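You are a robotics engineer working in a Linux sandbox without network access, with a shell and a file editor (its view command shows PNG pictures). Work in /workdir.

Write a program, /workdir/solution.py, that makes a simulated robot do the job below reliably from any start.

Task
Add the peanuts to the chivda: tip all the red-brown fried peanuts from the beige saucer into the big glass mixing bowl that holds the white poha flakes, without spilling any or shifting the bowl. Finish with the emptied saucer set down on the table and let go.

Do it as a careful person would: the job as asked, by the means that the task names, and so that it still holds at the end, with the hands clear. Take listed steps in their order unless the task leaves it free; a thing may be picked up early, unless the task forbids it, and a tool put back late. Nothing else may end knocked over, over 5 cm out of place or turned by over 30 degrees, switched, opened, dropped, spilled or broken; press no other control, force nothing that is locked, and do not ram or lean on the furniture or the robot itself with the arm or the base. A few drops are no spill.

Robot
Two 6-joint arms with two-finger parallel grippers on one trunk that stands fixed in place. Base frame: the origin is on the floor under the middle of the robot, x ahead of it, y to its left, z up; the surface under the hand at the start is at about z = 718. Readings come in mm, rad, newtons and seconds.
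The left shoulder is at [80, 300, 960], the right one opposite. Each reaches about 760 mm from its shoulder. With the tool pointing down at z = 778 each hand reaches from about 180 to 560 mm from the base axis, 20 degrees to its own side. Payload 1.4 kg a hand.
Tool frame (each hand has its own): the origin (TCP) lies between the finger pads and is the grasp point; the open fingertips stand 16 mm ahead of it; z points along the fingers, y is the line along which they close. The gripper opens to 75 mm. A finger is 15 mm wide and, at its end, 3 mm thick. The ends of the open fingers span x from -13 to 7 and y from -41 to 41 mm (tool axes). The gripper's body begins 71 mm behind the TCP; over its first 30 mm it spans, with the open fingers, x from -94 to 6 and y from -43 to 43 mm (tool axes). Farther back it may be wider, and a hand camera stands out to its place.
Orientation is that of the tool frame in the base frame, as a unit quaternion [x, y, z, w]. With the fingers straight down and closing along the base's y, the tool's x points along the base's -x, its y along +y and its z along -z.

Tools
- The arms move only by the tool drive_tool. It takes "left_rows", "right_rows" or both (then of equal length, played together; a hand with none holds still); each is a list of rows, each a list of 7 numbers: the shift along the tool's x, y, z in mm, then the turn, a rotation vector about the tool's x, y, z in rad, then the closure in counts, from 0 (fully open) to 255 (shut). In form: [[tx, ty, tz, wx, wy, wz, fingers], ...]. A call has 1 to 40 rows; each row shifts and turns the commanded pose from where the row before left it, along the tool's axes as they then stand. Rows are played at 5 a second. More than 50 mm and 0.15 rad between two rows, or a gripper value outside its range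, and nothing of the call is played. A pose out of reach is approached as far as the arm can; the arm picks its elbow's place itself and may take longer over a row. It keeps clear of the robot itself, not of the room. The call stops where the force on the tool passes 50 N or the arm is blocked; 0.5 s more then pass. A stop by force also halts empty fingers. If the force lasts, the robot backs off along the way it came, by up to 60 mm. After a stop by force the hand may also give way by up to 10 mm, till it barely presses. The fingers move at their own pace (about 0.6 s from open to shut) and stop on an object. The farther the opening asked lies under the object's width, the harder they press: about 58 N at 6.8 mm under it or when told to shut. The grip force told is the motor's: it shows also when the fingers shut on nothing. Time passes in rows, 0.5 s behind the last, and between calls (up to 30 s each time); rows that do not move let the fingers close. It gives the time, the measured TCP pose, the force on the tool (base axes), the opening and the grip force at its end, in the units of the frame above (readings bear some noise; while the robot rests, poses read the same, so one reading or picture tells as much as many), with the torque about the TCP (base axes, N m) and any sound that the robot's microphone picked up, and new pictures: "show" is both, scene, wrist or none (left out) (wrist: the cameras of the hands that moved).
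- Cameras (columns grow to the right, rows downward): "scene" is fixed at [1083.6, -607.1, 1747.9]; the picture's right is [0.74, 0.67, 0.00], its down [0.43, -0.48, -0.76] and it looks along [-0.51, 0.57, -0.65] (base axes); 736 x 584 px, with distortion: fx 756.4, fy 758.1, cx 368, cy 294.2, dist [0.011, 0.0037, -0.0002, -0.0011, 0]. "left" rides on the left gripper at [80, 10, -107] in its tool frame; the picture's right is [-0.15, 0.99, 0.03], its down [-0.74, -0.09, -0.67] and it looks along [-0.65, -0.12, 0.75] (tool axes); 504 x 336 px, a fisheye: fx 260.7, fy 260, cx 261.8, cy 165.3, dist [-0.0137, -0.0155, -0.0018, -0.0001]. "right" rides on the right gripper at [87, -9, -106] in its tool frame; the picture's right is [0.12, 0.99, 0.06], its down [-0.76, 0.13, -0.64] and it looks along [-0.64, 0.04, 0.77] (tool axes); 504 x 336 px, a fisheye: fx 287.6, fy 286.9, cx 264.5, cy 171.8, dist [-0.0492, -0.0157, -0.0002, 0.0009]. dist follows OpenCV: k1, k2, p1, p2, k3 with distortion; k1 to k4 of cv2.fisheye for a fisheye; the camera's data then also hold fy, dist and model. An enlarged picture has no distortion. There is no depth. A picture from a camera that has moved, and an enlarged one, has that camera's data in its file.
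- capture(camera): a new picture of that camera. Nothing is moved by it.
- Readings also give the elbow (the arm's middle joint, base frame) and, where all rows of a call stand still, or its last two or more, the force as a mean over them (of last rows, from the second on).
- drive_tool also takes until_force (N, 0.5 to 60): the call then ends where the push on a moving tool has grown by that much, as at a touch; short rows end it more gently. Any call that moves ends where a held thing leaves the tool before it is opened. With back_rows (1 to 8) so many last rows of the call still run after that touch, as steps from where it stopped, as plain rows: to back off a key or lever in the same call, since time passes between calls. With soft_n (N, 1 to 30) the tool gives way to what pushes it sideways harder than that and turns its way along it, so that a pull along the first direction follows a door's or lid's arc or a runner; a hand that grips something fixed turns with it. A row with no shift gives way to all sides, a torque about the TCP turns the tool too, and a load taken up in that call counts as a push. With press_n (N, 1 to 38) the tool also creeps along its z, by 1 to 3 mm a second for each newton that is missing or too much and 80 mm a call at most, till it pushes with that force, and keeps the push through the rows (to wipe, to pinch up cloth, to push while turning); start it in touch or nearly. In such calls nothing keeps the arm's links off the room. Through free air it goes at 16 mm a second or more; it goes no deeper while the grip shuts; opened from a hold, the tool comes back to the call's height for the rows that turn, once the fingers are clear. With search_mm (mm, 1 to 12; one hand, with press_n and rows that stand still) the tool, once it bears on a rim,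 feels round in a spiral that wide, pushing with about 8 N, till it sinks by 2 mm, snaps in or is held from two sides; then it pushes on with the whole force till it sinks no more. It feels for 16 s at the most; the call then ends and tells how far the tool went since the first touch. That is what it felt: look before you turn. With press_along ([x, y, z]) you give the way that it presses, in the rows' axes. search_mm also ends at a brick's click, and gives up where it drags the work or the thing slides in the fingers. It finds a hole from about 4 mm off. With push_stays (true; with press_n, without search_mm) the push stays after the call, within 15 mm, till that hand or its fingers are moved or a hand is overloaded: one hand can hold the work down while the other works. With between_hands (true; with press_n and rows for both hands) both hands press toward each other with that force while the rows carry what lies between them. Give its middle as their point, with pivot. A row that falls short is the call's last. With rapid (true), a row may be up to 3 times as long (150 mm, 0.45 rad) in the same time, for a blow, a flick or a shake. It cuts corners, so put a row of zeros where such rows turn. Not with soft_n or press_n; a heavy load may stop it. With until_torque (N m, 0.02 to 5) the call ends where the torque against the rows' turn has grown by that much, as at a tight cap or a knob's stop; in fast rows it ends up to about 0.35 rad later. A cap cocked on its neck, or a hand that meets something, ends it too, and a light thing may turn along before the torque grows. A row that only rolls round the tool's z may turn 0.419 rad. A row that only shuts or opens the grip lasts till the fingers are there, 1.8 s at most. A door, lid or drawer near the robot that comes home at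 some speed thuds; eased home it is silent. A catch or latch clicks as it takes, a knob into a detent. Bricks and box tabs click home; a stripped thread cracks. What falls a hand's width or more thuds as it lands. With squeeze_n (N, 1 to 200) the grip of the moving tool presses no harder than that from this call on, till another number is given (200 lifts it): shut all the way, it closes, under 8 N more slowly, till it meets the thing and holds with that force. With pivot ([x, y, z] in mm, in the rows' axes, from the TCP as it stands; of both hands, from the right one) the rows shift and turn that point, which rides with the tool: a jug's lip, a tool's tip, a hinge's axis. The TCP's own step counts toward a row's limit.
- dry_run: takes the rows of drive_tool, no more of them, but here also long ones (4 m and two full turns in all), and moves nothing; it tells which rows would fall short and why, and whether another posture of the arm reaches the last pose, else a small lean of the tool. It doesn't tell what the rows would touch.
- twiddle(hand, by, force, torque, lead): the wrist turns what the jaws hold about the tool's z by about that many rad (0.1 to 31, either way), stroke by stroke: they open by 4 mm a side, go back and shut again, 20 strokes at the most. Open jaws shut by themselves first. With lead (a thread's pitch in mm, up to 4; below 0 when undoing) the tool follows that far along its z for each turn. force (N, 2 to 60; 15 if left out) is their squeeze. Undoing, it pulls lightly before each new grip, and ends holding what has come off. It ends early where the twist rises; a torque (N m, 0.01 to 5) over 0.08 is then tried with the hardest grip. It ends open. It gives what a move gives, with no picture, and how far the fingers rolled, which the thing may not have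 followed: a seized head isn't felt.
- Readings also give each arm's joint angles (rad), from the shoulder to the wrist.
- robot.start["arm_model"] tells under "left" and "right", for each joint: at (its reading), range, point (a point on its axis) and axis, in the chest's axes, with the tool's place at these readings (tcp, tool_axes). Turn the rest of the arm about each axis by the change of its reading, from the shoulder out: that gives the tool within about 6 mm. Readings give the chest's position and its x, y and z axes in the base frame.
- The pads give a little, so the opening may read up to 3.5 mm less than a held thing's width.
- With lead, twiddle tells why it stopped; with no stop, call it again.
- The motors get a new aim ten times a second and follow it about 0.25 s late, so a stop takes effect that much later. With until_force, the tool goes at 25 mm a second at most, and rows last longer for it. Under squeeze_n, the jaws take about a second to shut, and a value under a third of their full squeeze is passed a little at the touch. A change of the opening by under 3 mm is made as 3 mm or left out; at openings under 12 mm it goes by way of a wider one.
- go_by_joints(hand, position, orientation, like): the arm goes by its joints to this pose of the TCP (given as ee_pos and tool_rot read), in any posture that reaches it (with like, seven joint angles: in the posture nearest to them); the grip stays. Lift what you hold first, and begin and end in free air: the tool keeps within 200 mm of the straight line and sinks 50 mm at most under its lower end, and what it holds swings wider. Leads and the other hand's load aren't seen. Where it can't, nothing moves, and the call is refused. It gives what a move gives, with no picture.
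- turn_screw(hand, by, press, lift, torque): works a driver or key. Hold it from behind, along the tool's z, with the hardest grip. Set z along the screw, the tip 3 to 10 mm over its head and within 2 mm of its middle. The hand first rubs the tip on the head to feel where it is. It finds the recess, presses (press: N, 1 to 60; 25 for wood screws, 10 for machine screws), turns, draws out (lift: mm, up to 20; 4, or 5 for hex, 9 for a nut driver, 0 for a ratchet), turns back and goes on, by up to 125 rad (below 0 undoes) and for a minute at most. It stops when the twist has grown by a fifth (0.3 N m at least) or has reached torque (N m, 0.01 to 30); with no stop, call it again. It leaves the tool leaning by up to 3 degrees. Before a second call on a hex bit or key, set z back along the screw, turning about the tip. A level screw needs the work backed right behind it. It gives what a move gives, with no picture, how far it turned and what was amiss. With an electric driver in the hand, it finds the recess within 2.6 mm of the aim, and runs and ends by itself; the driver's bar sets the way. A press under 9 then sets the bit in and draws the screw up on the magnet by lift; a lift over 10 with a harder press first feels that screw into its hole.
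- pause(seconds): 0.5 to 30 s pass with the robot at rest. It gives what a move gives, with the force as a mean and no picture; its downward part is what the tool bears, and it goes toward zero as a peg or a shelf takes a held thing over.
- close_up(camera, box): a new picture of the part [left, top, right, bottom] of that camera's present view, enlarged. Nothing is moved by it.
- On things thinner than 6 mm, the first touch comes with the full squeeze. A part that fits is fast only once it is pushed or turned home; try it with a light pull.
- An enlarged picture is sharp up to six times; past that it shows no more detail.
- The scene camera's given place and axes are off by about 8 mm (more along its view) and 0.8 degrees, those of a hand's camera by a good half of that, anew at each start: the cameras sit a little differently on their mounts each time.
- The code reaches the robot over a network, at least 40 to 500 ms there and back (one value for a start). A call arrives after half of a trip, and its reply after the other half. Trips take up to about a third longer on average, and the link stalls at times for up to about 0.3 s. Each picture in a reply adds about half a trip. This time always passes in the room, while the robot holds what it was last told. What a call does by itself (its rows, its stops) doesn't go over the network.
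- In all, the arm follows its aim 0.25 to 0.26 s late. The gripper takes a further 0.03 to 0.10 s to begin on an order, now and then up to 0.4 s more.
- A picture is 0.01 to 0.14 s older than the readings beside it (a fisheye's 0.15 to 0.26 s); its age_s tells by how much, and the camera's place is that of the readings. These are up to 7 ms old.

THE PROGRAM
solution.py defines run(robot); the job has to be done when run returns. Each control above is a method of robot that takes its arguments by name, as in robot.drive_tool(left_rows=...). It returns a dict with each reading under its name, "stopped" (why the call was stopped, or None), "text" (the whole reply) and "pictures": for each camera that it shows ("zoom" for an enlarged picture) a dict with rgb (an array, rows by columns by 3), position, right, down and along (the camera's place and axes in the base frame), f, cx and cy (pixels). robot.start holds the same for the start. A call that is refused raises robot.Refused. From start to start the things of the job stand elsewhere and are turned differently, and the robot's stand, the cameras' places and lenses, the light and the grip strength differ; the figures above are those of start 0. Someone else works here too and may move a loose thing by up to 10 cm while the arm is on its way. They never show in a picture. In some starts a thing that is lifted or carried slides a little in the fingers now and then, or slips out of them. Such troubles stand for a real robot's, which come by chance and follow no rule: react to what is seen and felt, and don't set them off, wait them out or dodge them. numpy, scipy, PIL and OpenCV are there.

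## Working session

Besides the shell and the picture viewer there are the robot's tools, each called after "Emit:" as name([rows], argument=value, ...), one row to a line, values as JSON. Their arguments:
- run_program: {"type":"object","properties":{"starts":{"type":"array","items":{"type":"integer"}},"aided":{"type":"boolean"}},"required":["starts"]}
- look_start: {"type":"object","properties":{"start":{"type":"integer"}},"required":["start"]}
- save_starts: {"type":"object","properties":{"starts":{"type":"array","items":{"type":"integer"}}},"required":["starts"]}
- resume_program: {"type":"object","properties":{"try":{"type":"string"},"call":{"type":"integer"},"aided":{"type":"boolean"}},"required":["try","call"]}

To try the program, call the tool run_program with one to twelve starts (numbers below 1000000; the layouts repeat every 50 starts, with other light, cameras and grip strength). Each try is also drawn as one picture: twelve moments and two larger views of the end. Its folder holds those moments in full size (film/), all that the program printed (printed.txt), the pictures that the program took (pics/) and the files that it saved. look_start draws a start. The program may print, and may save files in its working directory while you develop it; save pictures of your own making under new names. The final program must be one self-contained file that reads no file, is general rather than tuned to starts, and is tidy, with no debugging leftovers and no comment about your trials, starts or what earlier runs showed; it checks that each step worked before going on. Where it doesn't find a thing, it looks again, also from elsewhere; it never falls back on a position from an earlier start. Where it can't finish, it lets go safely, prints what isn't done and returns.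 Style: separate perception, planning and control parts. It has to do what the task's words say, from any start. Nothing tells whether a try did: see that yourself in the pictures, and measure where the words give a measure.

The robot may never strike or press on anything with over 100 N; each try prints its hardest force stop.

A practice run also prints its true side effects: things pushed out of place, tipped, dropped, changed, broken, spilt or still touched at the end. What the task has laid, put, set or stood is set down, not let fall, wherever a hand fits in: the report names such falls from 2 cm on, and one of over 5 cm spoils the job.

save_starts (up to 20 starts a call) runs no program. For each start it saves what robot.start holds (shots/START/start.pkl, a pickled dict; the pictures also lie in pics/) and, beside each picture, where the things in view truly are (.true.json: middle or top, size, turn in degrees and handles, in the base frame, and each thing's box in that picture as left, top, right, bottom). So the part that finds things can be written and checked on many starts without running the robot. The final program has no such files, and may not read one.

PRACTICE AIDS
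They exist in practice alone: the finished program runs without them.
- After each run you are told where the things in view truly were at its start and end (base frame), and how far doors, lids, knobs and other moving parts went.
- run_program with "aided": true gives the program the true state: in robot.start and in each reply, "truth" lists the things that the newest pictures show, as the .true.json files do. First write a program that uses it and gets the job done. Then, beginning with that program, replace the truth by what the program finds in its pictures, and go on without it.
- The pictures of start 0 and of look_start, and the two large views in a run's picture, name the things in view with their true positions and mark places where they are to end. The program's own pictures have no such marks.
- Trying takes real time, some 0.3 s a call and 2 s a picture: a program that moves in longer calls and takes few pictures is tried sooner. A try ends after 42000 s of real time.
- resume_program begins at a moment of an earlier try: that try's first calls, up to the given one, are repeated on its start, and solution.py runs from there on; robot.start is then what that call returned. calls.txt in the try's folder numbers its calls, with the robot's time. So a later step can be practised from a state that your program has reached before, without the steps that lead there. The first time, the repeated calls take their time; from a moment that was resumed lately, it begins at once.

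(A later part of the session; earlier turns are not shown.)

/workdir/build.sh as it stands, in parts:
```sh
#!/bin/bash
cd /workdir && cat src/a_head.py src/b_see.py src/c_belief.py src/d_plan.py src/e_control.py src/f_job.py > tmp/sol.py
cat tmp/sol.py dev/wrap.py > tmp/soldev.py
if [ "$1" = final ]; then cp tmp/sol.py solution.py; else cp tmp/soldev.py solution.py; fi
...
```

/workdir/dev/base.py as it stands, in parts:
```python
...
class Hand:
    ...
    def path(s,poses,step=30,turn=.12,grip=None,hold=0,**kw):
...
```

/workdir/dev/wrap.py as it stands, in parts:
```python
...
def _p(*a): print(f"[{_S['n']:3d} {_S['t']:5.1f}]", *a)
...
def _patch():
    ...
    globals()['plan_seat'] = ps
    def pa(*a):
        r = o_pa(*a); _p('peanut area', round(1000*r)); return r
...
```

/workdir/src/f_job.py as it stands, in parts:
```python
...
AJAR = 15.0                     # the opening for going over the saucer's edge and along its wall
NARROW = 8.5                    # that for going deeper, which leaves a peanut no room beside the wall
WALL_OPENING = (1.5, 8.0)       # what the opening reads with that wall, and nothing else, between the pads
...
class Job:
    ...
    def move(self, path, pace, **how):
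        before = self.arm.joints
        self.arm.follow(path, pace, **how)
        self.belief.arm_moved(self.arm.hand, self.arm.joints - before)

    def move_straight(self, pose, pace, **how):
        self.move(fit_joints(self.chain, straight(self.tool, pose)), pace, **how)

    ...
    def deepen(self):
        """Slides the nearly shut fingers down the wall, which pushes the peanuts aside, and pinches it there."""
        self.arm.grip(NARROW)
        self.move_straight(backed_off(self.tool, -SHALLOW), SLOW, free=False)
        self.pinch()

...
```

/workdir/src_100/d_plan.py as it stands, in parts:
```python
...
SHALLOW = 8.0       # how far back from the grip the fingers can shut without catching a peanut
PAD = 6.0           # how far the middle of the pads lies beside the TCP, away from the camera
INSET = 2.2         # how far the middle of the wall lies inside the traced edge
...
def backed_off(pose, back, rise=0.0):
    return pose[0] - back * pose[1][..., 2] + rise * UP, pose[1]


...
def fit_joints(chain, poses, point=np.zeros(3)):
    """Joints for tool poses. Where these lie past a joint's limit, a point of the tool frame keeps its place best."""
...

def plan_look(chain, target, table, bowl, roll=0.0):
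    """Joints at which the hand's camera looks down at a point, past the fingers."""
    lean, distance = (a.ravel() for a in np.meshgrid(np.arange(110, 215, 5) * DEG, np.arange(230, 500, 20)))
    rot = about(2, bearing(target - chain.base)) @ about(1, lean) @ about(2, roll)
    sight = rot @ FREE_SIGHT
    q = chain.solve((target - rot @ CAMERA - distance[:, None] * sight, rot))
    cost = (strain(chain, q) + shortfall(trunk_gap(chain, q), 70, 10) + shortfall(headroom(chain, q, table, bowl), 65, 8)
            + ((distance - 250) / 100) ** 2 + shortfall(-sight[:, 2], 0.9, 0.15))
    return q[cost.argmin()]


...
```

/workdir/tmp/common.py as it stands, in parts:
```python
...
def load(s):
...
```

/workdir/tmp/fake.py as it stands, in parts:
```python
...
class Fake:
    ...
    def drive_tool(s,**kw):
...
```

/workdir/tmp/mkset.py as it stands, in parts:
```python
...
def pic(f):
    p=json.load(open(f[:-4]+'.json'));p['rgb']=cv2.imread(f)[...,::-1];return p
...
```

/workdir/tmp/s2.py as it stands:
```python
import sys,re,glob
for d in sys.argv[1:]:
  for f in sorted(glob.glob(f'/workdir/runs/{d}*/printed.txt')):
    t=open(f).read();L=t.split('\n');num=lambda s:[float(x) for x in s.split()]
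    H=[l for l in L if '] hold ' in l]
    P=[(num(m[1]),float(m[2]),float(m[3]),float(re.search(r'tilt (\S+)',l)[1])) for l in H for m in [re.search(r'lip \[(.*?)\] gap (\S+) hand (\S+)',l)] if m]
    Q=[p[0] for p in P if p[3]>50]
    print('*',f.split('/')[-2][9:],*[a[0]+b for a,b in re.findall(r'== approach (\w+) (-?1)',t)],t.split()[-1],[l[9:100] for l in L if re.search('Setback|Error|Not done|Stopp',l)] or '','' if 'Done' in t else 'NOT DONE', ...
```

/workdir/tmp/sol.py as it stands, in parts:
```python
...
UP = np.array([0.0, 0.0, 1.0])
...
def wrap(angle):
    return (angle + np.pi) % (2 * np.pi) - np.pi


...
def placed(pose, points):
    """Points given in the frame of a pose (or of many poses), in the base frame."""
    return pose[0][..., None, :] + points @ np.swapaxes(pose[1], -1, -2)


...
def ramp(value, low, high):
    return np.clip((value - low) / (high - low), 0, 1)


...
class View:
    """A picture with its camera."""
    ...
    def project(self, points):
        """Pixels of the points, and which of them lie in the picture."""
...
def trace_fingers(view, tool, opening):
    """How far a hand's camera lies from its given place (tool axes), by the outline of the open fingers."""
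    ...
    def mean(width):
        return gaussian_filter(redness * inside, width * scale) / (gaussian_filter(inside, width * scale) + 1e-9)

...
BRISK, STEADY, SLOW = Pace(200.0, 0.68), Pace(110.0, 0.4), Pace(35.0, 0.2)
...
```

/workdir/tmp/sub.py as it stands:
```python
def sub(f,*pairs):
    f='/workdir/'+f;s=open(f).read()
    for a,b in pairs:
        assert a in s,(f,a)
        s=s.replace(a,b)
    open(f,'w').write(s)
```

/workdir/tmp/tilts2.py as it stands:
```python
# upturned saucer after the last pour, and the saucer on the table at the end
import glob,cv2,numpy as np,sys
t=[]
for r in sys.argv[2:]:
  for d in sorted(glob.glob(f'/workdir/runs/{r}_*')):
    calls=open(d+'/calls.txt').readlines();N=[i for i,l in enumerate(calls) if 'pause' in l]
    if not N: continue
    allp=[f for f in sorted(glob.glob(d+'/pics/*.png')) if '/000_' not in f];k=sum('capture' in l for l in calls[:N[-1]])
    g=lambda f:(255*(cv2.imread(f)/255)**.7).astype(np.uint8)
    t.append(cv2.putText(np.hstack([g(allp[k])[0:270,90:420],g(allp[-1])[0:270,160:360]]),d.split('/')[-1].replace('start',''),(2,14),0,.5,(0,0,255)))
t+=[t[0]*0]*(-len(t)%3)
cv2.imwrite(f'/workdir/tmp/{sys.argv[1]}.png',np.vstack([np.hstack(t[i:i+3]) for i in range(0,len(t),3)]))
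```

View /workdir/tmp/m2.png

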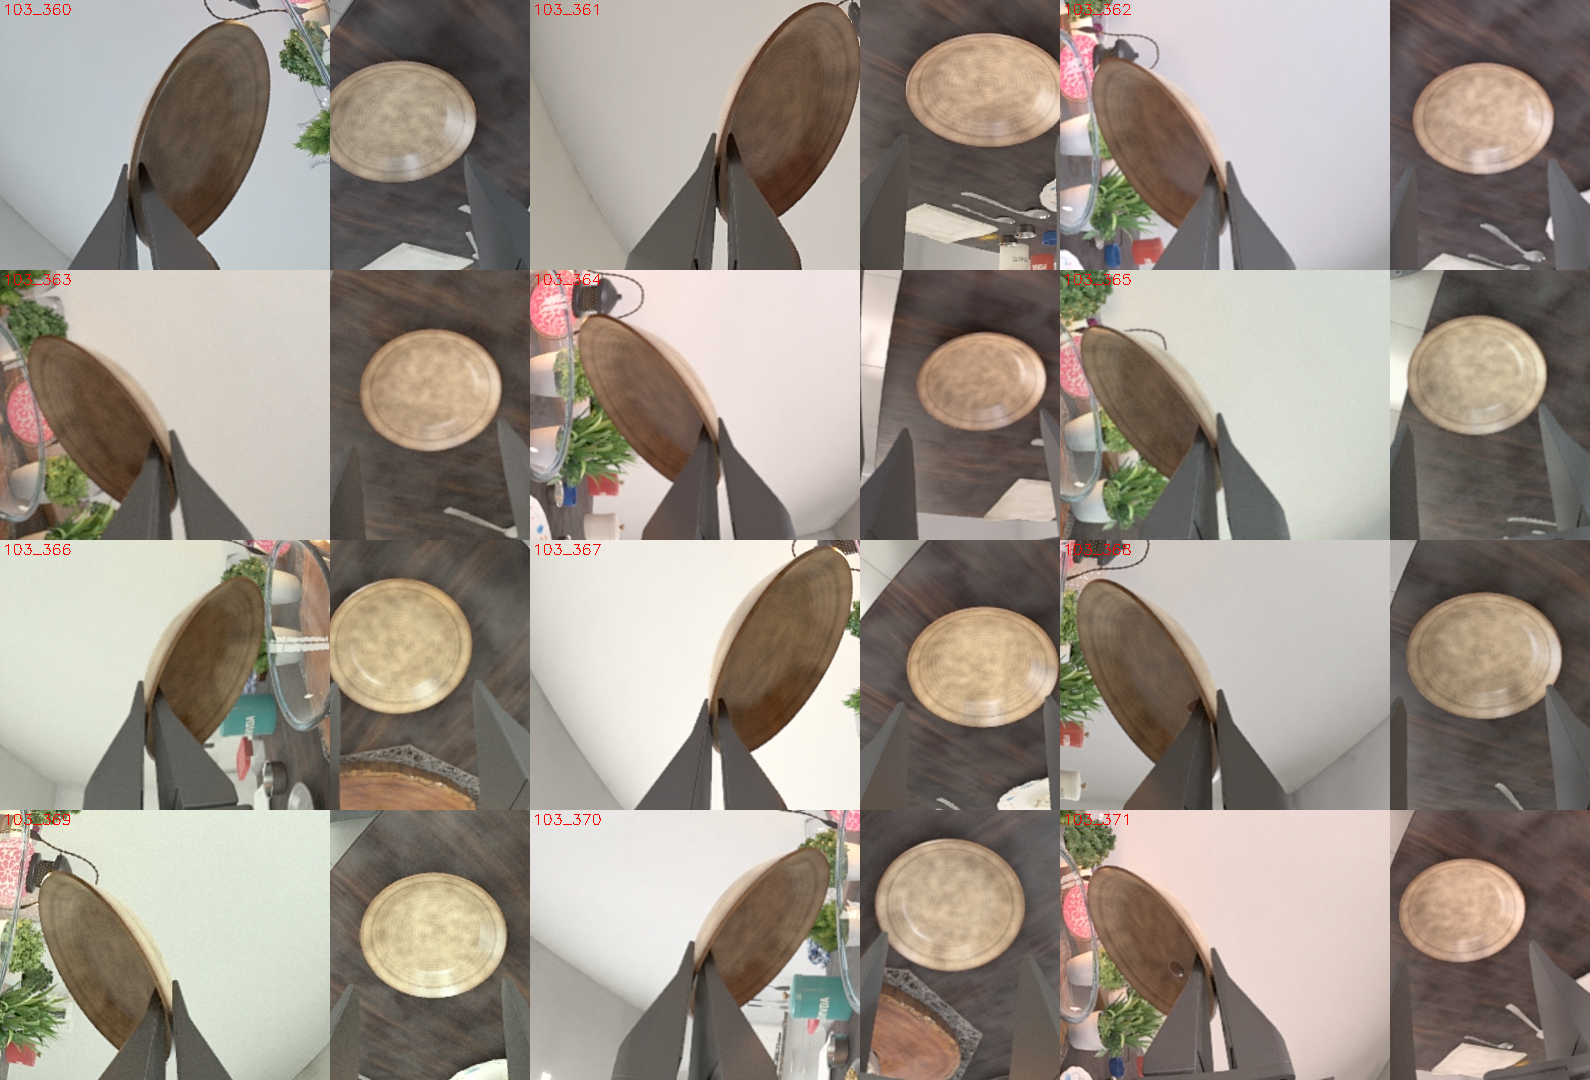

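View /workdir/tmp/m0.png

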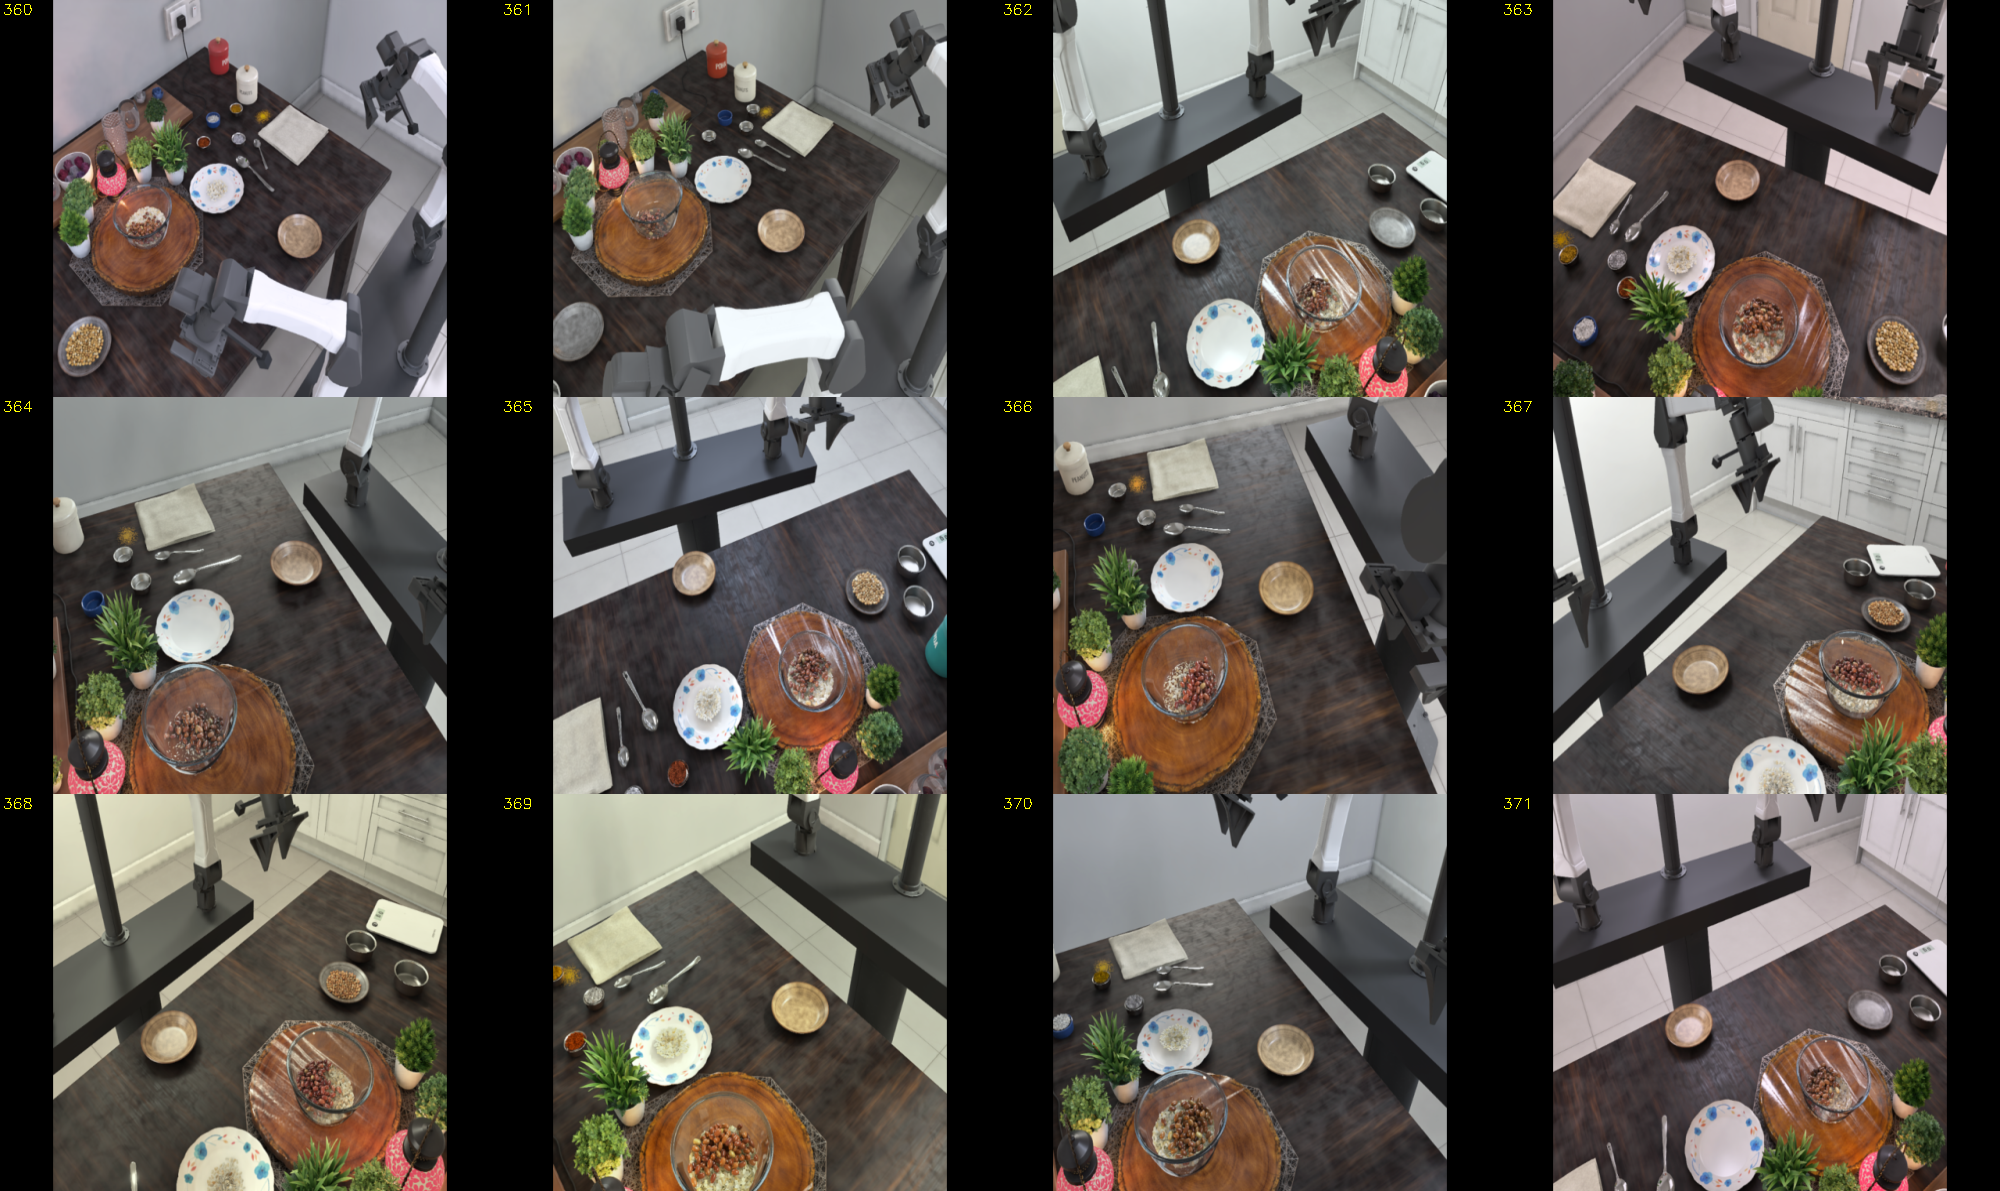

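```bash
cd /workdir && cat > tmp/zoomtip.py <<'EOF'
import glob,cv2,numpy as np,sys,json
rows=[]
for a in sys.argv[1:]:
    r,cx,cy=a.split(':');cx=int(cx);cy=int(cy);d='/workdir/runs/'+r
    calls=open(d+'/calls.txt').readlines();N=[i for i,l in enumerate(calls) if 'pause' in l]
    allp=[f for f in sorted(glob.glob(d+'/pics/*.png')) if '/000_' not in f];k=sum('capture' in l for l in calls[:N[0]])
    t=[]
    for f in allp[k-3:k+3]:
        j=json.load(open(f[:-4]+'.json'));R=np.array([j['right'],j['down'],j['along']]);g=R@[0,0,-1]
        im=(255*(cv2.imread(f)/255)**.55).astype(np.uint8)[cy-40:cy+40,cx-45:cx+45]
        im=cv2.resize(im,None,fx=3,fy=3,interpolation=cv2.INTER_CUBIC)
        cv2.arrowedLine(im,(35,35),(int(35+30*g[0]),int(35+30*g[1])),(0,0,255),1);t.append(im)
    rows.append(np.hstack(t))
cv2.imwrite('/workdir/tmp/m0.png',np.vstack(rows))
EOF
python3 tmp/zoomtip.py 103_start368:236:165 103_start371:228:155 099_start353:275:175
```

```text
(no output)
```

View /workdir/tmp/m0.png

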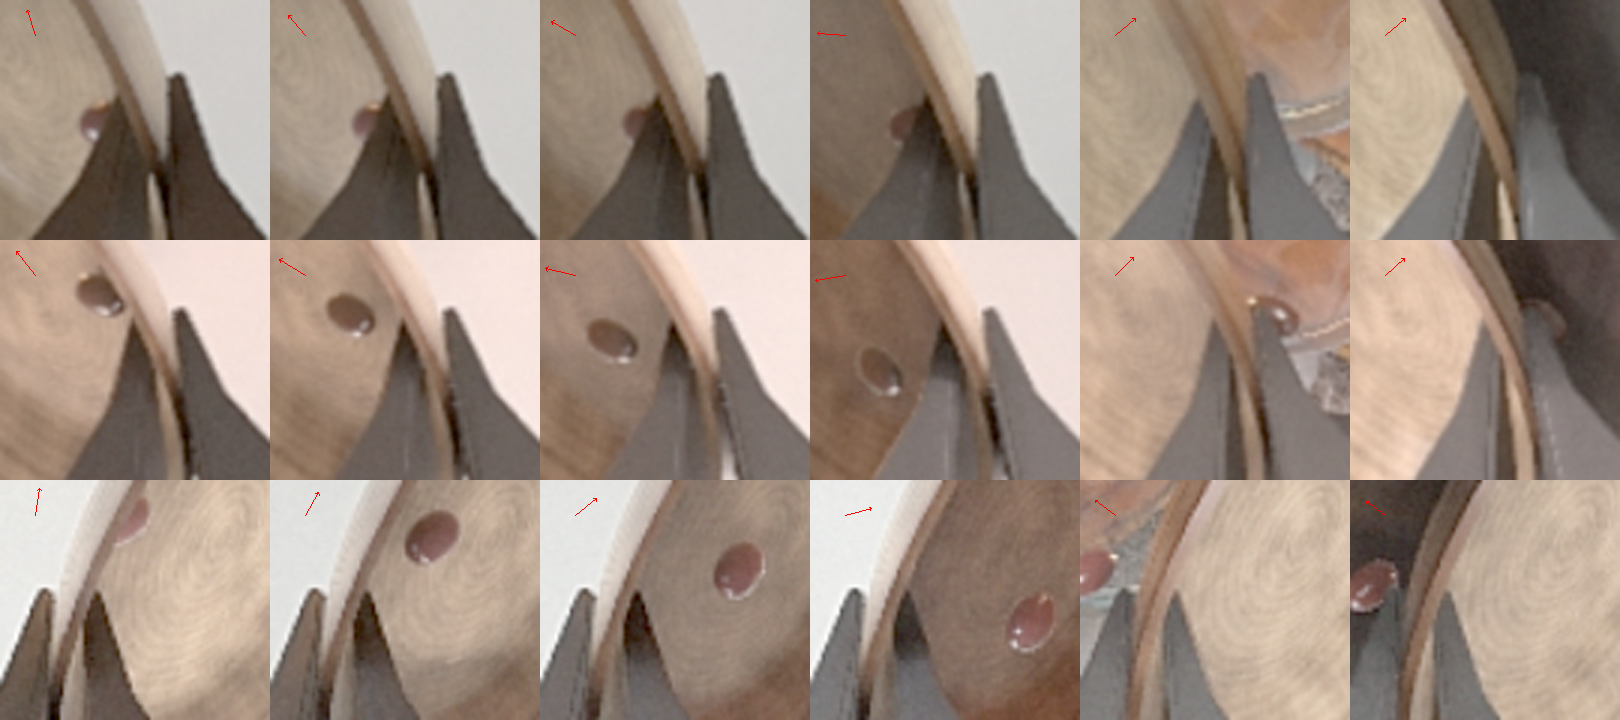

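```bash
cd /workdir && cat > tmp/where.py <<'EOF'
import sys;sys.path.insert(0,'/workdir/tmp')
import glob,json,cv2,numpy as np
from sol import *
from mkset import pic
np.set_printoptions(precision=1,suppress=True)
D={'103_start371':((228,155),{0:(100,55),1:(81,74),2:(72,100),3:(70,131),4:(192,80)}),
   '099_start353':((275,175),{1:(161,57),2:(199,90),3:(221,142),4:(13,92),5:(22,105)}),
   '103_start368':((236,165),{0:(104,122),1:(104,123),2:(106,125),3:(103,128)})}
for r,((cx,cy),P) in D.items():
    d='/workdir/runs/'+r;calls=open(d+'/calls.txt').readlines();N=[i for i,l in enumerate(calls) if 'pause' in l]
    allp=[f for f in sorted(glob.glob(d+'/pics/*.png')) if '/000_' not in f];k=sum('capture' in l for l in calls[:N[0]]);F=allp[k-3:k+3]
    hand=F[0].split('_')[-1][:-4];v0=View(pic(d+f'/pics/000_{hand}.png'));t0=(np.array([398,301 if hand=='left' else -301,886.]),np.diag([-1.,1,-1]))
    def tool(v): R=v.rot@v0.rot.T;return (v.position+R@(t0[0]-v0.position),R@t0[1])
    ve=View(pic([f for f in allp if hand in f][0]));sh=trace_fingers(ve,tool(ve),75.)
    V={i:View(pic(F[i])) for i in P}
    for z in (8,14,19):
        def res(a):
            return np.concatenate([V[i].project(placed(tool(V[i]),np.array([[a[0],a[1],z]])-sh)-a[2]*UP)[0][0]-(np.array(P[i])/3+[cx-45,cy-40]-.33) for i in P]).astype(float)
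        s=least_squares(res,[0.,0,10],diff_step=1e-2,x_scale=1,jac=lambda a:np.array([(res(a+e*.1)-res(a))/.1 for e in np.eye(3)]).T)
        print(r,hand,'shift',sh,'z',z,'x,y,offset',s.x,'rms %.1f'%np.sqrt(np.mean(s.fun**2)))
EOF
python3 tmp/where.py
```

```text
103_start371 left shift [ 1.8  2.7 -3.3] z 8 x,y,offset [ 2.1 -2.8 14.1] rms 0.5
103_start371 left shift [ 1.8  2.7 -3.3] z 14 x,y,offset [-2.3 -3.2 14.8] rms 0.5
103_start371 left shift [ 1.8  2.7 -3.3] z 19 x,y,offset [-6.  -3.6 15.4] rms 0.5
099_start353 right shift [0.7 8.3 4.4] z 8 x,y,offset [ 0.7  4.2 22.6] rms 1.2
099_start353 right shift [0.7 8.3 4.4] z 14 x,y,offset [-4.   4.3 24. ] rms 1.2
099_start353 right shift [0.7 8.3 4.4] z 19 x,y,offset [-7.9  4.4 25.1] rms 1.2
103_start368 left shift [-5.8  0.6 -1.9] z 8 x,y,offset [ 2.1 -7.9  0.8] rms 0.4
103_start368 left shift [-5.8  0.6 -1.9] z 14 x,y,offset [-2.  -9.1  0.8] rms 0.4
103_start368 left shift [-5.8  0.6 -1.9] z 19 x,y,offset [ -5.3 -10.    0.8] rms 0.4
```

```bash
cd /workdir && cat tmp/deep.py | head -40; echo ------; cat tmp/rp2.py; echo -----; for r in 096 097; do grep -v '^\s*end' runs/${r}_*/printed.txt | cut -c1-170 | head -14; echo; done
```

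```text
import sys
h,op,y=sys.argv[1],float(sys.argv[2]),float(sys.argv[3])
open('/workdir/solution.py','w').write(f'''import numpy as np
from scipy.spatial.transform import Rotation as R
def run(robot):
    c=255*(1-{op}/75)
    r=robot.drive_tool({h}_rows=[[0,{y},0,0,0,0,c]]*2,show='wrist');p0=np.array(r['{h}_ee_pos']);M=R.from_quat(r['{h}_tool_rot']).as_matrix()
    for i in range(6):
        print(i*3,((np.array(r['{h}_ee_pos'])-p0)@M).round(1),(np.array(r['{h}_contact_force'])@M).round(1),r['{h}_opening'],[(t['tilt'],t['centre'],t['yaw']) for t in r['truth'] if 'peanuts' in t['name']])
        if i<5: r=robot.drive_tool({h}_rows=[[0,0,1,0,0,0,c]]*3,show='wrist')
''')
------
# rp2.py RUN SQUEEZE CALLS...: a program that sets the squeeze and repeats these calls
import pickle,sys
log=pickle.load(open(f'/workdir/runs/{sys.argv[1]}/log.pkl','rb'));kws=[log[int(c)][1] for c in sys.argv[3:]];k=[k for k in kws[0] if 'rows' in k][0];h=k[:-5]
open('/workdir/solution.py','w').write(f'''def run(robot):
    r=robot.drive_tool({k}=[[0]*6+[255]],squeeze_n={sys.argv[2]},show='wrist');print(r['{h}_opening'],r['{h}_gripper_force'])
    for kw in {kws!r}:
        r=robot.drive_tool(show='wrist',**kw);print(r['{h}_opening'],r['{h}_gripper_force'],r['stopped'],[(t['tilt'],t['centre']) for t in r['truth'] if 'peanuts' in t['name']])
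        if r['stopped']: break
    robot.pause(seconds=1)
''')
-----
5.1 52.9
0.0 40.8 stopped in row 18 (left hand): the held thing left the tool; the commanded pose is now the measured one [(0, [471.0, 36.0, 736.0])]

5.1 52.6
0.0 40.9 stopped in row 18 (left hand): the held thing left the tool; the commanded pose is now the measured one [(0, [471.0, 37.0, 736.0])]
```

```bash
cd /workdir && cat > solution.py <<'EOF'
import numpy as np
from scipy.spatial.transform import Rotation as R
def run(robot):
    h='left';p0=np.array(robot.start[h+'_ee_pos']);M=R.from_quat(robot.start[h+'_tool_rot']).as_matrix()
    def go(rows,op,lab):
        r=robot.drive_tool(**{h+'_rows':[[0,y,z,0,0,0,255*(1-op/75)] for y,z in rows]},show='wrist')
        print(lab,((np.array(r[h+'_ee_pos'])-p0)@M).round(1),(np.array(r[h+'_contact_force'])@M).round(1),r[h+'_opening'],[(t['tilt'],t['centre']) for t in r['truth'] if 'peanuts' in t['name']])
    for op,y in ((15,0),(8.5,2.5),(8.5,0)):
        go([(0,0)]*2+[(y/2,0)]*2,op,f'op {op} y {y}')
        for i in range(4): go([(0,1)]*3,op,3*i+3)
        go([(0,-2)]*6+[(-y,0)],op,'back')
EOF
```

```text
(no output)
```

Emit:
resume_program(try="100_start348", call=21, aided=true)

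```text
start 348: the program ran to its end; ended at 61 s after 18 calls; force stops 0; side effects: the hand isn't clear of peanut plate; picture: runs/104_start348/film.png
truly, at the start (base frame, mm): saucer of fried peanuts middle [354.0, -95.0, 751.0], turned 163.0 degrees; glass mixing bowl middle [721.0, 113.0, 802.0], turned 144.0 degrees; spoon middle [550.0, -283.0, 745.0], turned 16.0 degrees; teaspoon middle [600.0, -360.0, 744.0], turned 4.0 degrees; saucer of chana dal middle [614.0, 422.0, 748.0], turned -91.0 degrees; steel snack bowl middle [536.0, 537.0, 757.0], turned -132.0 degrees; napkin middle [592.0, -492.0, 739.0], its own corners [[496.0, -392.0, 738.0], [496.0, -398.0, 739.0], [503.0, -397.0, 740.0], [507.0, -394.0, 741.0]], 26% lying open; flowered plate middle [642.0, -130.0, 749.0], turned -63.0 degrees; salt cup middle [723.0, -345.0, 748.0], turned -140.0 degrees; round wooden board middle [694.0, 132.0, 749.0], turned -91.0 degrees; openwork place mat middle [714.0, 134.0, 738.0], turned -91.0 degrees; turmeric cup middle [755.0, -422.0, 748.0], turned -51.0 degrees; kitchen scale tare button middle [517.0, 684.0, 756.0], slid to -0.0 (shut 0.0, open 2.0); artificial fir tree middle [814.0, 282.0, 817.0], turned -91.0 degrees; sugar cup middle [806.0, -329.0, 750.0], turned -79.0 degrees; steel snack bowl middle [682.0, 603.0, 757.0], turned -78.0 degrees
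truly, at the end (base frame, mm): saucer of fried peanuts middle [355.0, -98.0, 751.0], turned 161.0 degrees; glass mixing bowl middle [721.0, 113.0, 802.0], turned 144.0 degrees; flowered plate middle [642.0, -130.0, 749.0], turned -63.0 degrees; spoon middle [550.0, -283.0, 745.0], turned 16.0 degrees; round wooden board middle [694.0, 132.0, 749.0], turned -91.0 degrees; openwork place mat middle [714.0, 134.0, 738.0], turned -91.0 degrees; teaspoon middle [600.0, -360.0, 744.0], turned 4.0 degrees
truly, parts that move: kitchen scale tare button slides from 0 (shut) to 2 (open) mm: -0 at the start, -0 to -0 on the way, -0 at the end
op 15 y 0 [-0.1  0.1 -0.2] [-0.3  2.   1.5] 15.1 [(0, [354.0, -95.0, 751.0])]
3 [-1.1 -3.8  0.9] [ 0.2  0.4 -0.1] 15.1 [(0, [354.0, -95.0, 751.0])]
6 [-1.7 -5.5  1.8] [ 1.7 -0.2 -5.3] 15.1 [(0, [354.0, -95.0, 751.0])]
9 [-1.2 -5.3  4.3] [ 0.8  0.  -2.8] 15.1 [(0, [354.0, -96.0, 751.0])]
12 [-0.5 -5.8  6. ] [ 0.4  0.4 -4.6] 15.2 [(0, [354.0, -96.0, 751.0])]
back [-0.7 -3.5  0.6] [-0.9  0.4  3.8] 15.1 [(0, [354.0, -96.0, 751.0])]
op 8.5 y 2.5 [-0.7 -0.8 -0.2] [0.5 0.1 2.1] 8.2 [(0, [354.0, -96.0, 751.0])]
3 [-0.5 -1.7  0.2] [ 0.9 -0.9  0.6] 8.2 [(0, [354.0, -96.0, 751.0])]
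6 [ 0.  -2.6  0.9] [ 1.9 -0.7 -3.6] 8.2 [(0, [354.0, -96.0, 751.0])]
9 [-0.8 -2.2  3.6] [ 0.9 -0.6 -3.3] 8.2 [(0, [354.0, -96.0, 751.0])]
12 [-0.9 -2.6  7. ] [ 2.3  1.1 -4.6] 8.2 [(0, [354.0, -97.0, 751.0])]
back [-0.4 -3.1  0. ] [-1.3  0.8  4.3] 8.2 [(0, [354.0, -97.0, 751.0])]
op 8.5 y 0 [-0.4 -3.1  0.1] [-0.8 -0.   4.4] 8.2 [(0, [354.0, -97.0, 751.0])]
3 [ 1.6 -3.   0.9] [ 2.   1.4 -4.2] 8.2 [(0, [354.0, -97.0, 751.0])]
6 [ 0.7 -3.4  1.4] [ 1.4  0.9 -2.9] 8.2 [(0, [354.0, -97.0, 751.0])]
9 [-0.2 -4.   3.4] [ 1.3  0.5 -4.1] 8.2 [(0, [355.0, -98.0, 751.0])]
12 [-0.9 -4.7  6.8] [ 1.6  0.4 -4. ] 8.2 [(0, [355.0, -99.0, 751.0])]
back [ 0.1 -2.5  0.7] [-0.6  0.5  2.8] 8.2 [(0, [355.0, -98.0, 751.0])]
```

```bash
cd /workdir && cat > tmp/e4.py <<'EOF'
import sys; sys.path.insert(0,'tmp')
from sub import sub
sub('src/d_plan.py',
('''def plan_look(''','''def plan_deepening(tool, side):
    """Tool poses that lay the inner finger against the wall and run it down to the grip, so that no peanut gets under it."""
    t = np.linspace(0, 1, 21)[:, None]
    offsets = ramp(t, 0, 0.4) * [0, -side * BEAR, 0] + ramp(t, 0.2, 1) * [0, 0, SHALLOW]
    return placed(tool, offsets), np.tile(tool[1], (len(t), 1, 1))


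def plan_look('''),
('PAD = 6.0 ','BEAR = 5.0          # how far the hand aims outward on the rest of the way, for the inner finger to bear on the wall\nPAD = 6.0 '))
sub('src/f_job.py',
('        self.move_straight(backed_off(self.tool, -SHALLOW), SLOW, free=False)\n','        self.move(fit_joints(self.chain, plan_deepening(self.tool, self.side)), SLOW, free=False)\n'),
('# that for going deeper, which leaves a peanut no room beside the wall','# that for going deeper, among the peanuts'))
sub('dev/wrap.py',
("    def pa(*a):","""    o_deep = Job.deepen
    def deepen(s):
        t0 = s.tool; o = s.pinch
        def pinch():
            d = (s.tool[0] - t0[0]) @ t0[1]; _p('stroke out %.1f along %.1f' % (-s.side * d[1], d[2])); o()
        s.pinch = pinch
        try: o_deep(s)
        finally: del s.pinch
    Job.deepen = deepen
    def pa(*a):"""))
sub('tmp/s2.py',("'| b',","'stroke',*[a+'/'+b for a,b in re.findall(r'stroke out (\\S+) along (\\S+)',t)],'op',re.search(r' op (\\S+)',H[0])[1] if H else '','| b',"))
EOF
python3 tmp/e4.py && ./build.sh
```

```text
(no output)
```

Emit:
run_program(starts=[371,368,353,358], aided=true)

```text
start 371: the program ran to its end; ended at 135 s after 63 calls; force stops 0; side effects: none; picture: runs/105_start371/film.png
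truly, at the start (base frame, mm): saucer of fried peanuts middle [383.0, -148.0, 714.0], turned 167.0 degrees; glass mixing bowl middle [716.0, 77.0, 763.0], turned 14.0 degrees; saucer of chana dal middle [593.0, 337.0, 712.0], turned -65.0 degrees; steel snack bowl middle [529.0, 494.0, 721.0], turned -121.0 degrees; teaspoon middle [594.0, -402.0, 707.0], turned 2.0 degrees; spoon middle [626.0, -302.0, 710.0], turned -19.0 degrees; flowered plate middle [674.0, -179.0, 712.0], turned -61.0 degrees; steel snack bowl middle [682.0, 459.0, 721.0], turned -125.0 degrees; napkin middle [642.0, -527.0, 703.0], its own corners [[546.0, -436.0, 702.0], [546.0, -442.0, 703.0], [553.0, -440.0, 704.0], [556.0, -438.0, 705.0]], 26% lying open; kitchen scale tare button middle [520.0, 618.0, 719.0], slid to -0.0 (shut 0.0, open 2.0); round wooden board middle [711.0, 73.0, 713.0], turned -89.0 degrees; openwork place mat middle [731.0, 76.0, 702.0], turned -89.0 degrees; salt cup middle [804.0, -360.0, 712.0], turned -97.0 degrees
truly, at the end (base frame, mm): saucer of fried peanuts middle [381.0, -142.0, 714.0], turned 168.0 degrees; glass mixing bowl middle [716.0, 77.0, 763.0], turned 14.0 degrees
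truly, parts that move: kitchen scale tare button slides from 0 (shut) to 2 (open) mm: -0 at the start, -0 to -0 on the way, -0 at the end
                                                                                                                                                                                                                                                                                                                                                                                                                                                                                                                                                                                                                                                                                                                                                                                                                                                                                                                                                                                                                                                                                                                                                                                                                                                                                                                                                                                                                                                                                                                                                                                                                                                                                                                                                                                                                                                                                                                                                                                                                                                                                                                                                                                                                                                                                                                                                     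                                                                                                                                                                                                                                     end 134.9

start 368: the program ran to its end; ended at 138 s after 64 calls; force stops 0; side effects: none; picture: runs/105_start368/film.png
truly, at the start (base frame, mm): saucer of fried peanuts middle [332.0, -89.0, 823.0], turned 111.0 degrees; glass mixing bowl middle [715.0, 70.0, 879.0], turned -84.0 degrees; saucer of chana dal middle [569.0, 387.0, 819.0], turned -63.0 degrees; spoon middle [566.0, -357.0, 817.0], turned -30.0 degrees; steel snack bowl middle [536.0, 532.0, 830.0], turned -39.0 degrees; flowered plate middle [661.0, -200.0, 820.0], turned -61.0 degrees; teaspoon middle [647.0, -464.0, 816.0], turned 6.0 degrees; napkin middle [621.0, -596.0, 810.0], its own corners [[514.0, -491.0, 808.0], [514.0, -498.0, 810.0], [521.0, -496.0, 811.0], [525.0, -493.0, 812.0]], 26% lying open; round wooden board middle [706.0, 87.0, 821.0], turned -89.0 degrees; kitchen scale tare button middle [519.0, 661.0, 828.0], slid to -0.0 (shut 0.0, open 2.0); steel snack bowl middle [709.0, 525.0, 830.0], turned -46.0 degrees; salt cup middle [772.0, -426.0, 820.0], turned -126.0 degrees; openwork place mat middle [729.0, 90.0, 809.0], turned -89.0 degrees; chilli cup middle [823.0, -320.0, 820.0], turned -121.0 degrees; artificial fir tree middle [831.0, 255.0, 898.0], turned -89.0 degrees; artificial spider plant middle [824.0, -132.0, 907.0], turned -89.0 degrees
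truly, at the end (base frame, mm): saucer of fried peanuts middle [331.0, -83.0, 823.0], turned 108.0 degrees; glass mixing bowl middle [715.0, 70.0, 879.0], turned -84.0 degrees; saucer of chana dal middle [569.0, 387.0, 819.0], turned -63.0 degrees; spoon middle [566.0, -357.0, 817.0], turned -30.0 degrees; steel snack bowl middle [536.0, 532.0, 830.0], turned -39.0 degrees; napkin middle [621.0, -596.0, 810.0], its own corners [[514.0, -491.0, 808.0], [514.0, -498.0, 810.0], [521.0, -496.0, 811.0], [525.0, -493.0, 812.0]], 26% lying open
truly, parts that move: kitchen scale tare button slides from 0 (shut) to 2 (open) mm: -0 at the start, -0 to -0 on the way, -0 at the end
                                                                                                                                                                                                                                                                                                                                                                                                                                                                                                                                                                                                                                                                                                                                                                                                                                                                                                                                                                                                                                                                                                                                                                                                                                                                                                                                                                                                                                                                                                                                                                                                                                                                                                                                                                                 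                                                                                                                                                                                                                                                                                                                                                                                                                                                                                                                                                                                                                                                                                                                                                                                                         end 138.3

start 353: the program ran to its end; ended at 161 s after 87 calls; force stops 0; side effects: none; picture: runs/105_start353/film.png
truly, at the start (base frame, mm): saucer of fried peanuts middle [419.0, -180.0, 741.0], turned -52.0 degrees; glass mixing bowl middle [709.0, 58.0, 791.0], turned -4.0 degrees; saucer of chana dal middle [552.0, 365.0, 738.0], turned -127.0 degrees; spoon middle [577.0, -325.0, 735.0], turned -14.0 degrees; teaspoon middle [573.0, -386.0, 734.0], turned -19.0 degrees; steel snack bowl middle [543.0, 511.0, 747.0], turned -124.0 degrees; flowered plate middle [665.0, -170.0, 739.0], turned -60.0 degrees; salt cup middle [712.0, -322.0, 738.0], turned -86.0 degrees; napkin middle [633.0, -531.0, 729.0], its own corners [[534.0, -437.0, 728.0], [534.0, -443.0, 729.0], [541.0, -441.0, 730.0], [544.0, -438.0, 731.0]], 26% lying open; kitchen scale tare button middle [519.0, 641.0, 745.0], slid to -0.0 (shut 0.0, open 2.0); steel snack bowl middle [693.0, 515.0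, 747.0], turned -113.0 degrees; round wooden board middle [702.0, 93.0, 739.0], turned -88.0 degrees; openwork place mat middle [723.0, 96.0, 728.0], turned -88.0 degrees; turmeric cup middle [761.0, -477.0, 738.0], turned -101.0 degrees; chilli cup middle [811.0, -318.0, 738.0], turned -106.0 degrees; artificial fir tree middle [815.0, 248.0, 807.0], turned -88.0 degrees
truly, at the end (base frame, mm): saucer of fried peanuts middle [419.0, -179.0, 741.0], turned -46.0 degrees; glass mixing bowl middle [709.0, 58.0, 791.0], turned -4.0 degrees; saucer of chana dal middle [552.0, 365.0, 738.0], turned -127.0 degrees
truly, parts that move: kitchen scale tare button slides from 0 (shut) to 2 (open) mm: -0 at the start, -0 to -0 on the way, -0 at the end
                                                                                                                                                                                                                                                                                                                                                                                                                                                                                                                                                                                                                                                                                                                                                                                                                                                                                                                                                                                                                                                                                                                                                                                                                                                                                                                                                                                                                                                                                                                                                                                                                                                                                                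                                                                                                                                                                                                                                                                                                                                                                                                                                                                                                                                                                                                                                                                                                                                                                                                                                                                                          end 160.8

start 358: the program ran to its end; ended at 166 s after 82 calls; force stops 0; side effects: none; picture: runs/105_start358/film.png
truly, at the start (base frame, mm): saucer of fried peanuts middle [339.0, -93.0, 749.0], turned -86.0 degrees; glass mixing bowl middle [721.0, 66.0, 800.0], turned -44.0 degrees; saucer of chana dal middle [578.0, 369.0, 746.0], turned -92.0 degrees; teaspoon middle [568.0, -364.0, 742.0], turned -36.0 degrees; spoon middle [608.0, -297.0, 744.0], turned -17.0 degrees; steel snack bowl middle [559.0, 528.0, 755.0], turned -124.0 degrees; flowered plate middle [641.0, -169.0, 747.0], turned -64.0 degrees; napkin middle [588.0, -529.0, 737.0], its own corners [[494.0, -429.0, 736.0], [493.0, -435.0, 737.0], [501.0, -433.0, 738.0], [504.0, -431.0, 739.0]], 26% lying open; steel snack bowl middle [709.0, 490.0, 755.0], turned -110.0 degrees; round wooden board middle [694.0, 92.0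, 747.0], turned -92.0 degrees; kitchen scale tare button middle [510.0, 656.0, 754.0], slid to -0.0 (shut 0.0, open 2.0); salt cup middle [766.0, -356.0, 746.0], turned -57.0 degrees; turmeric cup middle [749.0, -437.0, 746.0], turned -143.0 degrees; openwork place mat middle [715.0, 94.0, 736.0], turned -92.0 degrees; artificial fir tree middle [816.0, 241.0, 814.0], turned -92.0 degrees; artificial spider plant middle [793.0, -113.0, 827.0], turned -92.0 degrees
truly, at the end (base frame, mm): saucer of fried peanuts middle [344.0, -84.0, 749.0], turned -90.0 degrees; glass mixing bowl middle [721.0, 66.0, 800.0], turned -44.0 degrees; saucer of chana dal middle [578.0, 369.0, 746.0], turned -92.0 degrees; teaspoon middle [568.0, -364.0, 742.0], turned -36.0 degrees
truly, parts that move: kitchen scale tare button slides from 0 (shut) to 2 (open) mm: -0 at the start, -0 to -0 on the way, -0 at the end
                                                                                                                                                                                                                                                                                                                                                                                                                                                                                                                                                                                                                                                                                                                                                                                                                                                                                                                                                                                                                                                                                                                                                                                                                                                                                                                                                                                                                                                                                                                                     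                                                                                                                                                                                                                                                                                                                                                                                                                                                                                                                                                                                                                                                                                                                                                                                                                                                                                                                                                                                                                                                     end 165.7
```

```bash
cd /workdir && python3 tmp/s2.py 105; python3 tmp/tilts2.py m2 105; for d in runs/105*; do grep -m1 "] hold" $d/printed.txt | cut -c1-130; done
```

```text
* 353 r1 160.8   A 54 13 20 seat 5.1 4.8 4.2 4.2 3.9 stroke -3.0/6.6 op 3.6 | b 4 4 4 4 4 4 4 4 4 1 1 1 1 1 | gap 27 50 lip [-11.0, 3.0, -5.0]
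* 358 l-1 165.7   A 20 11 21 seat 4.8 5.3 3.8 stroke -1.9/5.7 op 3.9 | b 2 2 1 1 -3 -3 -3 -1 -1 -2 -2 -2 -0 -0 | gap 28 45 lip [-10.0, -8.0, 24.0]
* 368 l-1 138.3   A 37 12 12 seat 3.8 stroke -0.9/7.1 op 4.5 | b 9 9 10 10 10 4 4 4 4 4 4 4 5 5 | gap 30 44 lip [-13.0, -8.0, 7.0]
* 371 l-1 134.9   A 25 8 12 seat 3.7 stroke -1.0/6.2 op 4.5 | b 2 2 -2 -2 -1 -1 2 2 2 2 2 2 2 2 | gap 26 47 lip [-12.0, -5.0, 16.0]
[ 50  69.6] hold bite [3.9 2.7] cx -1.7 rot [-1.7  2.5  2.5] op 3.6 tilt 3.6 true 3 err [ 0.5  1.2 -3.1] 
[ 44  65.4] hold bite [1.7 0.8] cx -3.0 rot [ 3.2  2.9 -2.9] op 3.9 tilt 5.5 true 5 err [-6.9  0.8 -9.2] 
[ 26  45.9] hold bite [9.1 0.8] cx -4.7 rot [ 2.8  2.2 -2.2] op 4.5 tilt 3.8 true 4 err [-8.5 -5.5 -4.2] 
[ 24  38.5] hold bite [2.  1.5] cx -6.7 rot [ 2.2  1.9 -1.9] op 4.5 tilt 3.8 true 3 err [-2.6 -2.4  1. ] 
```

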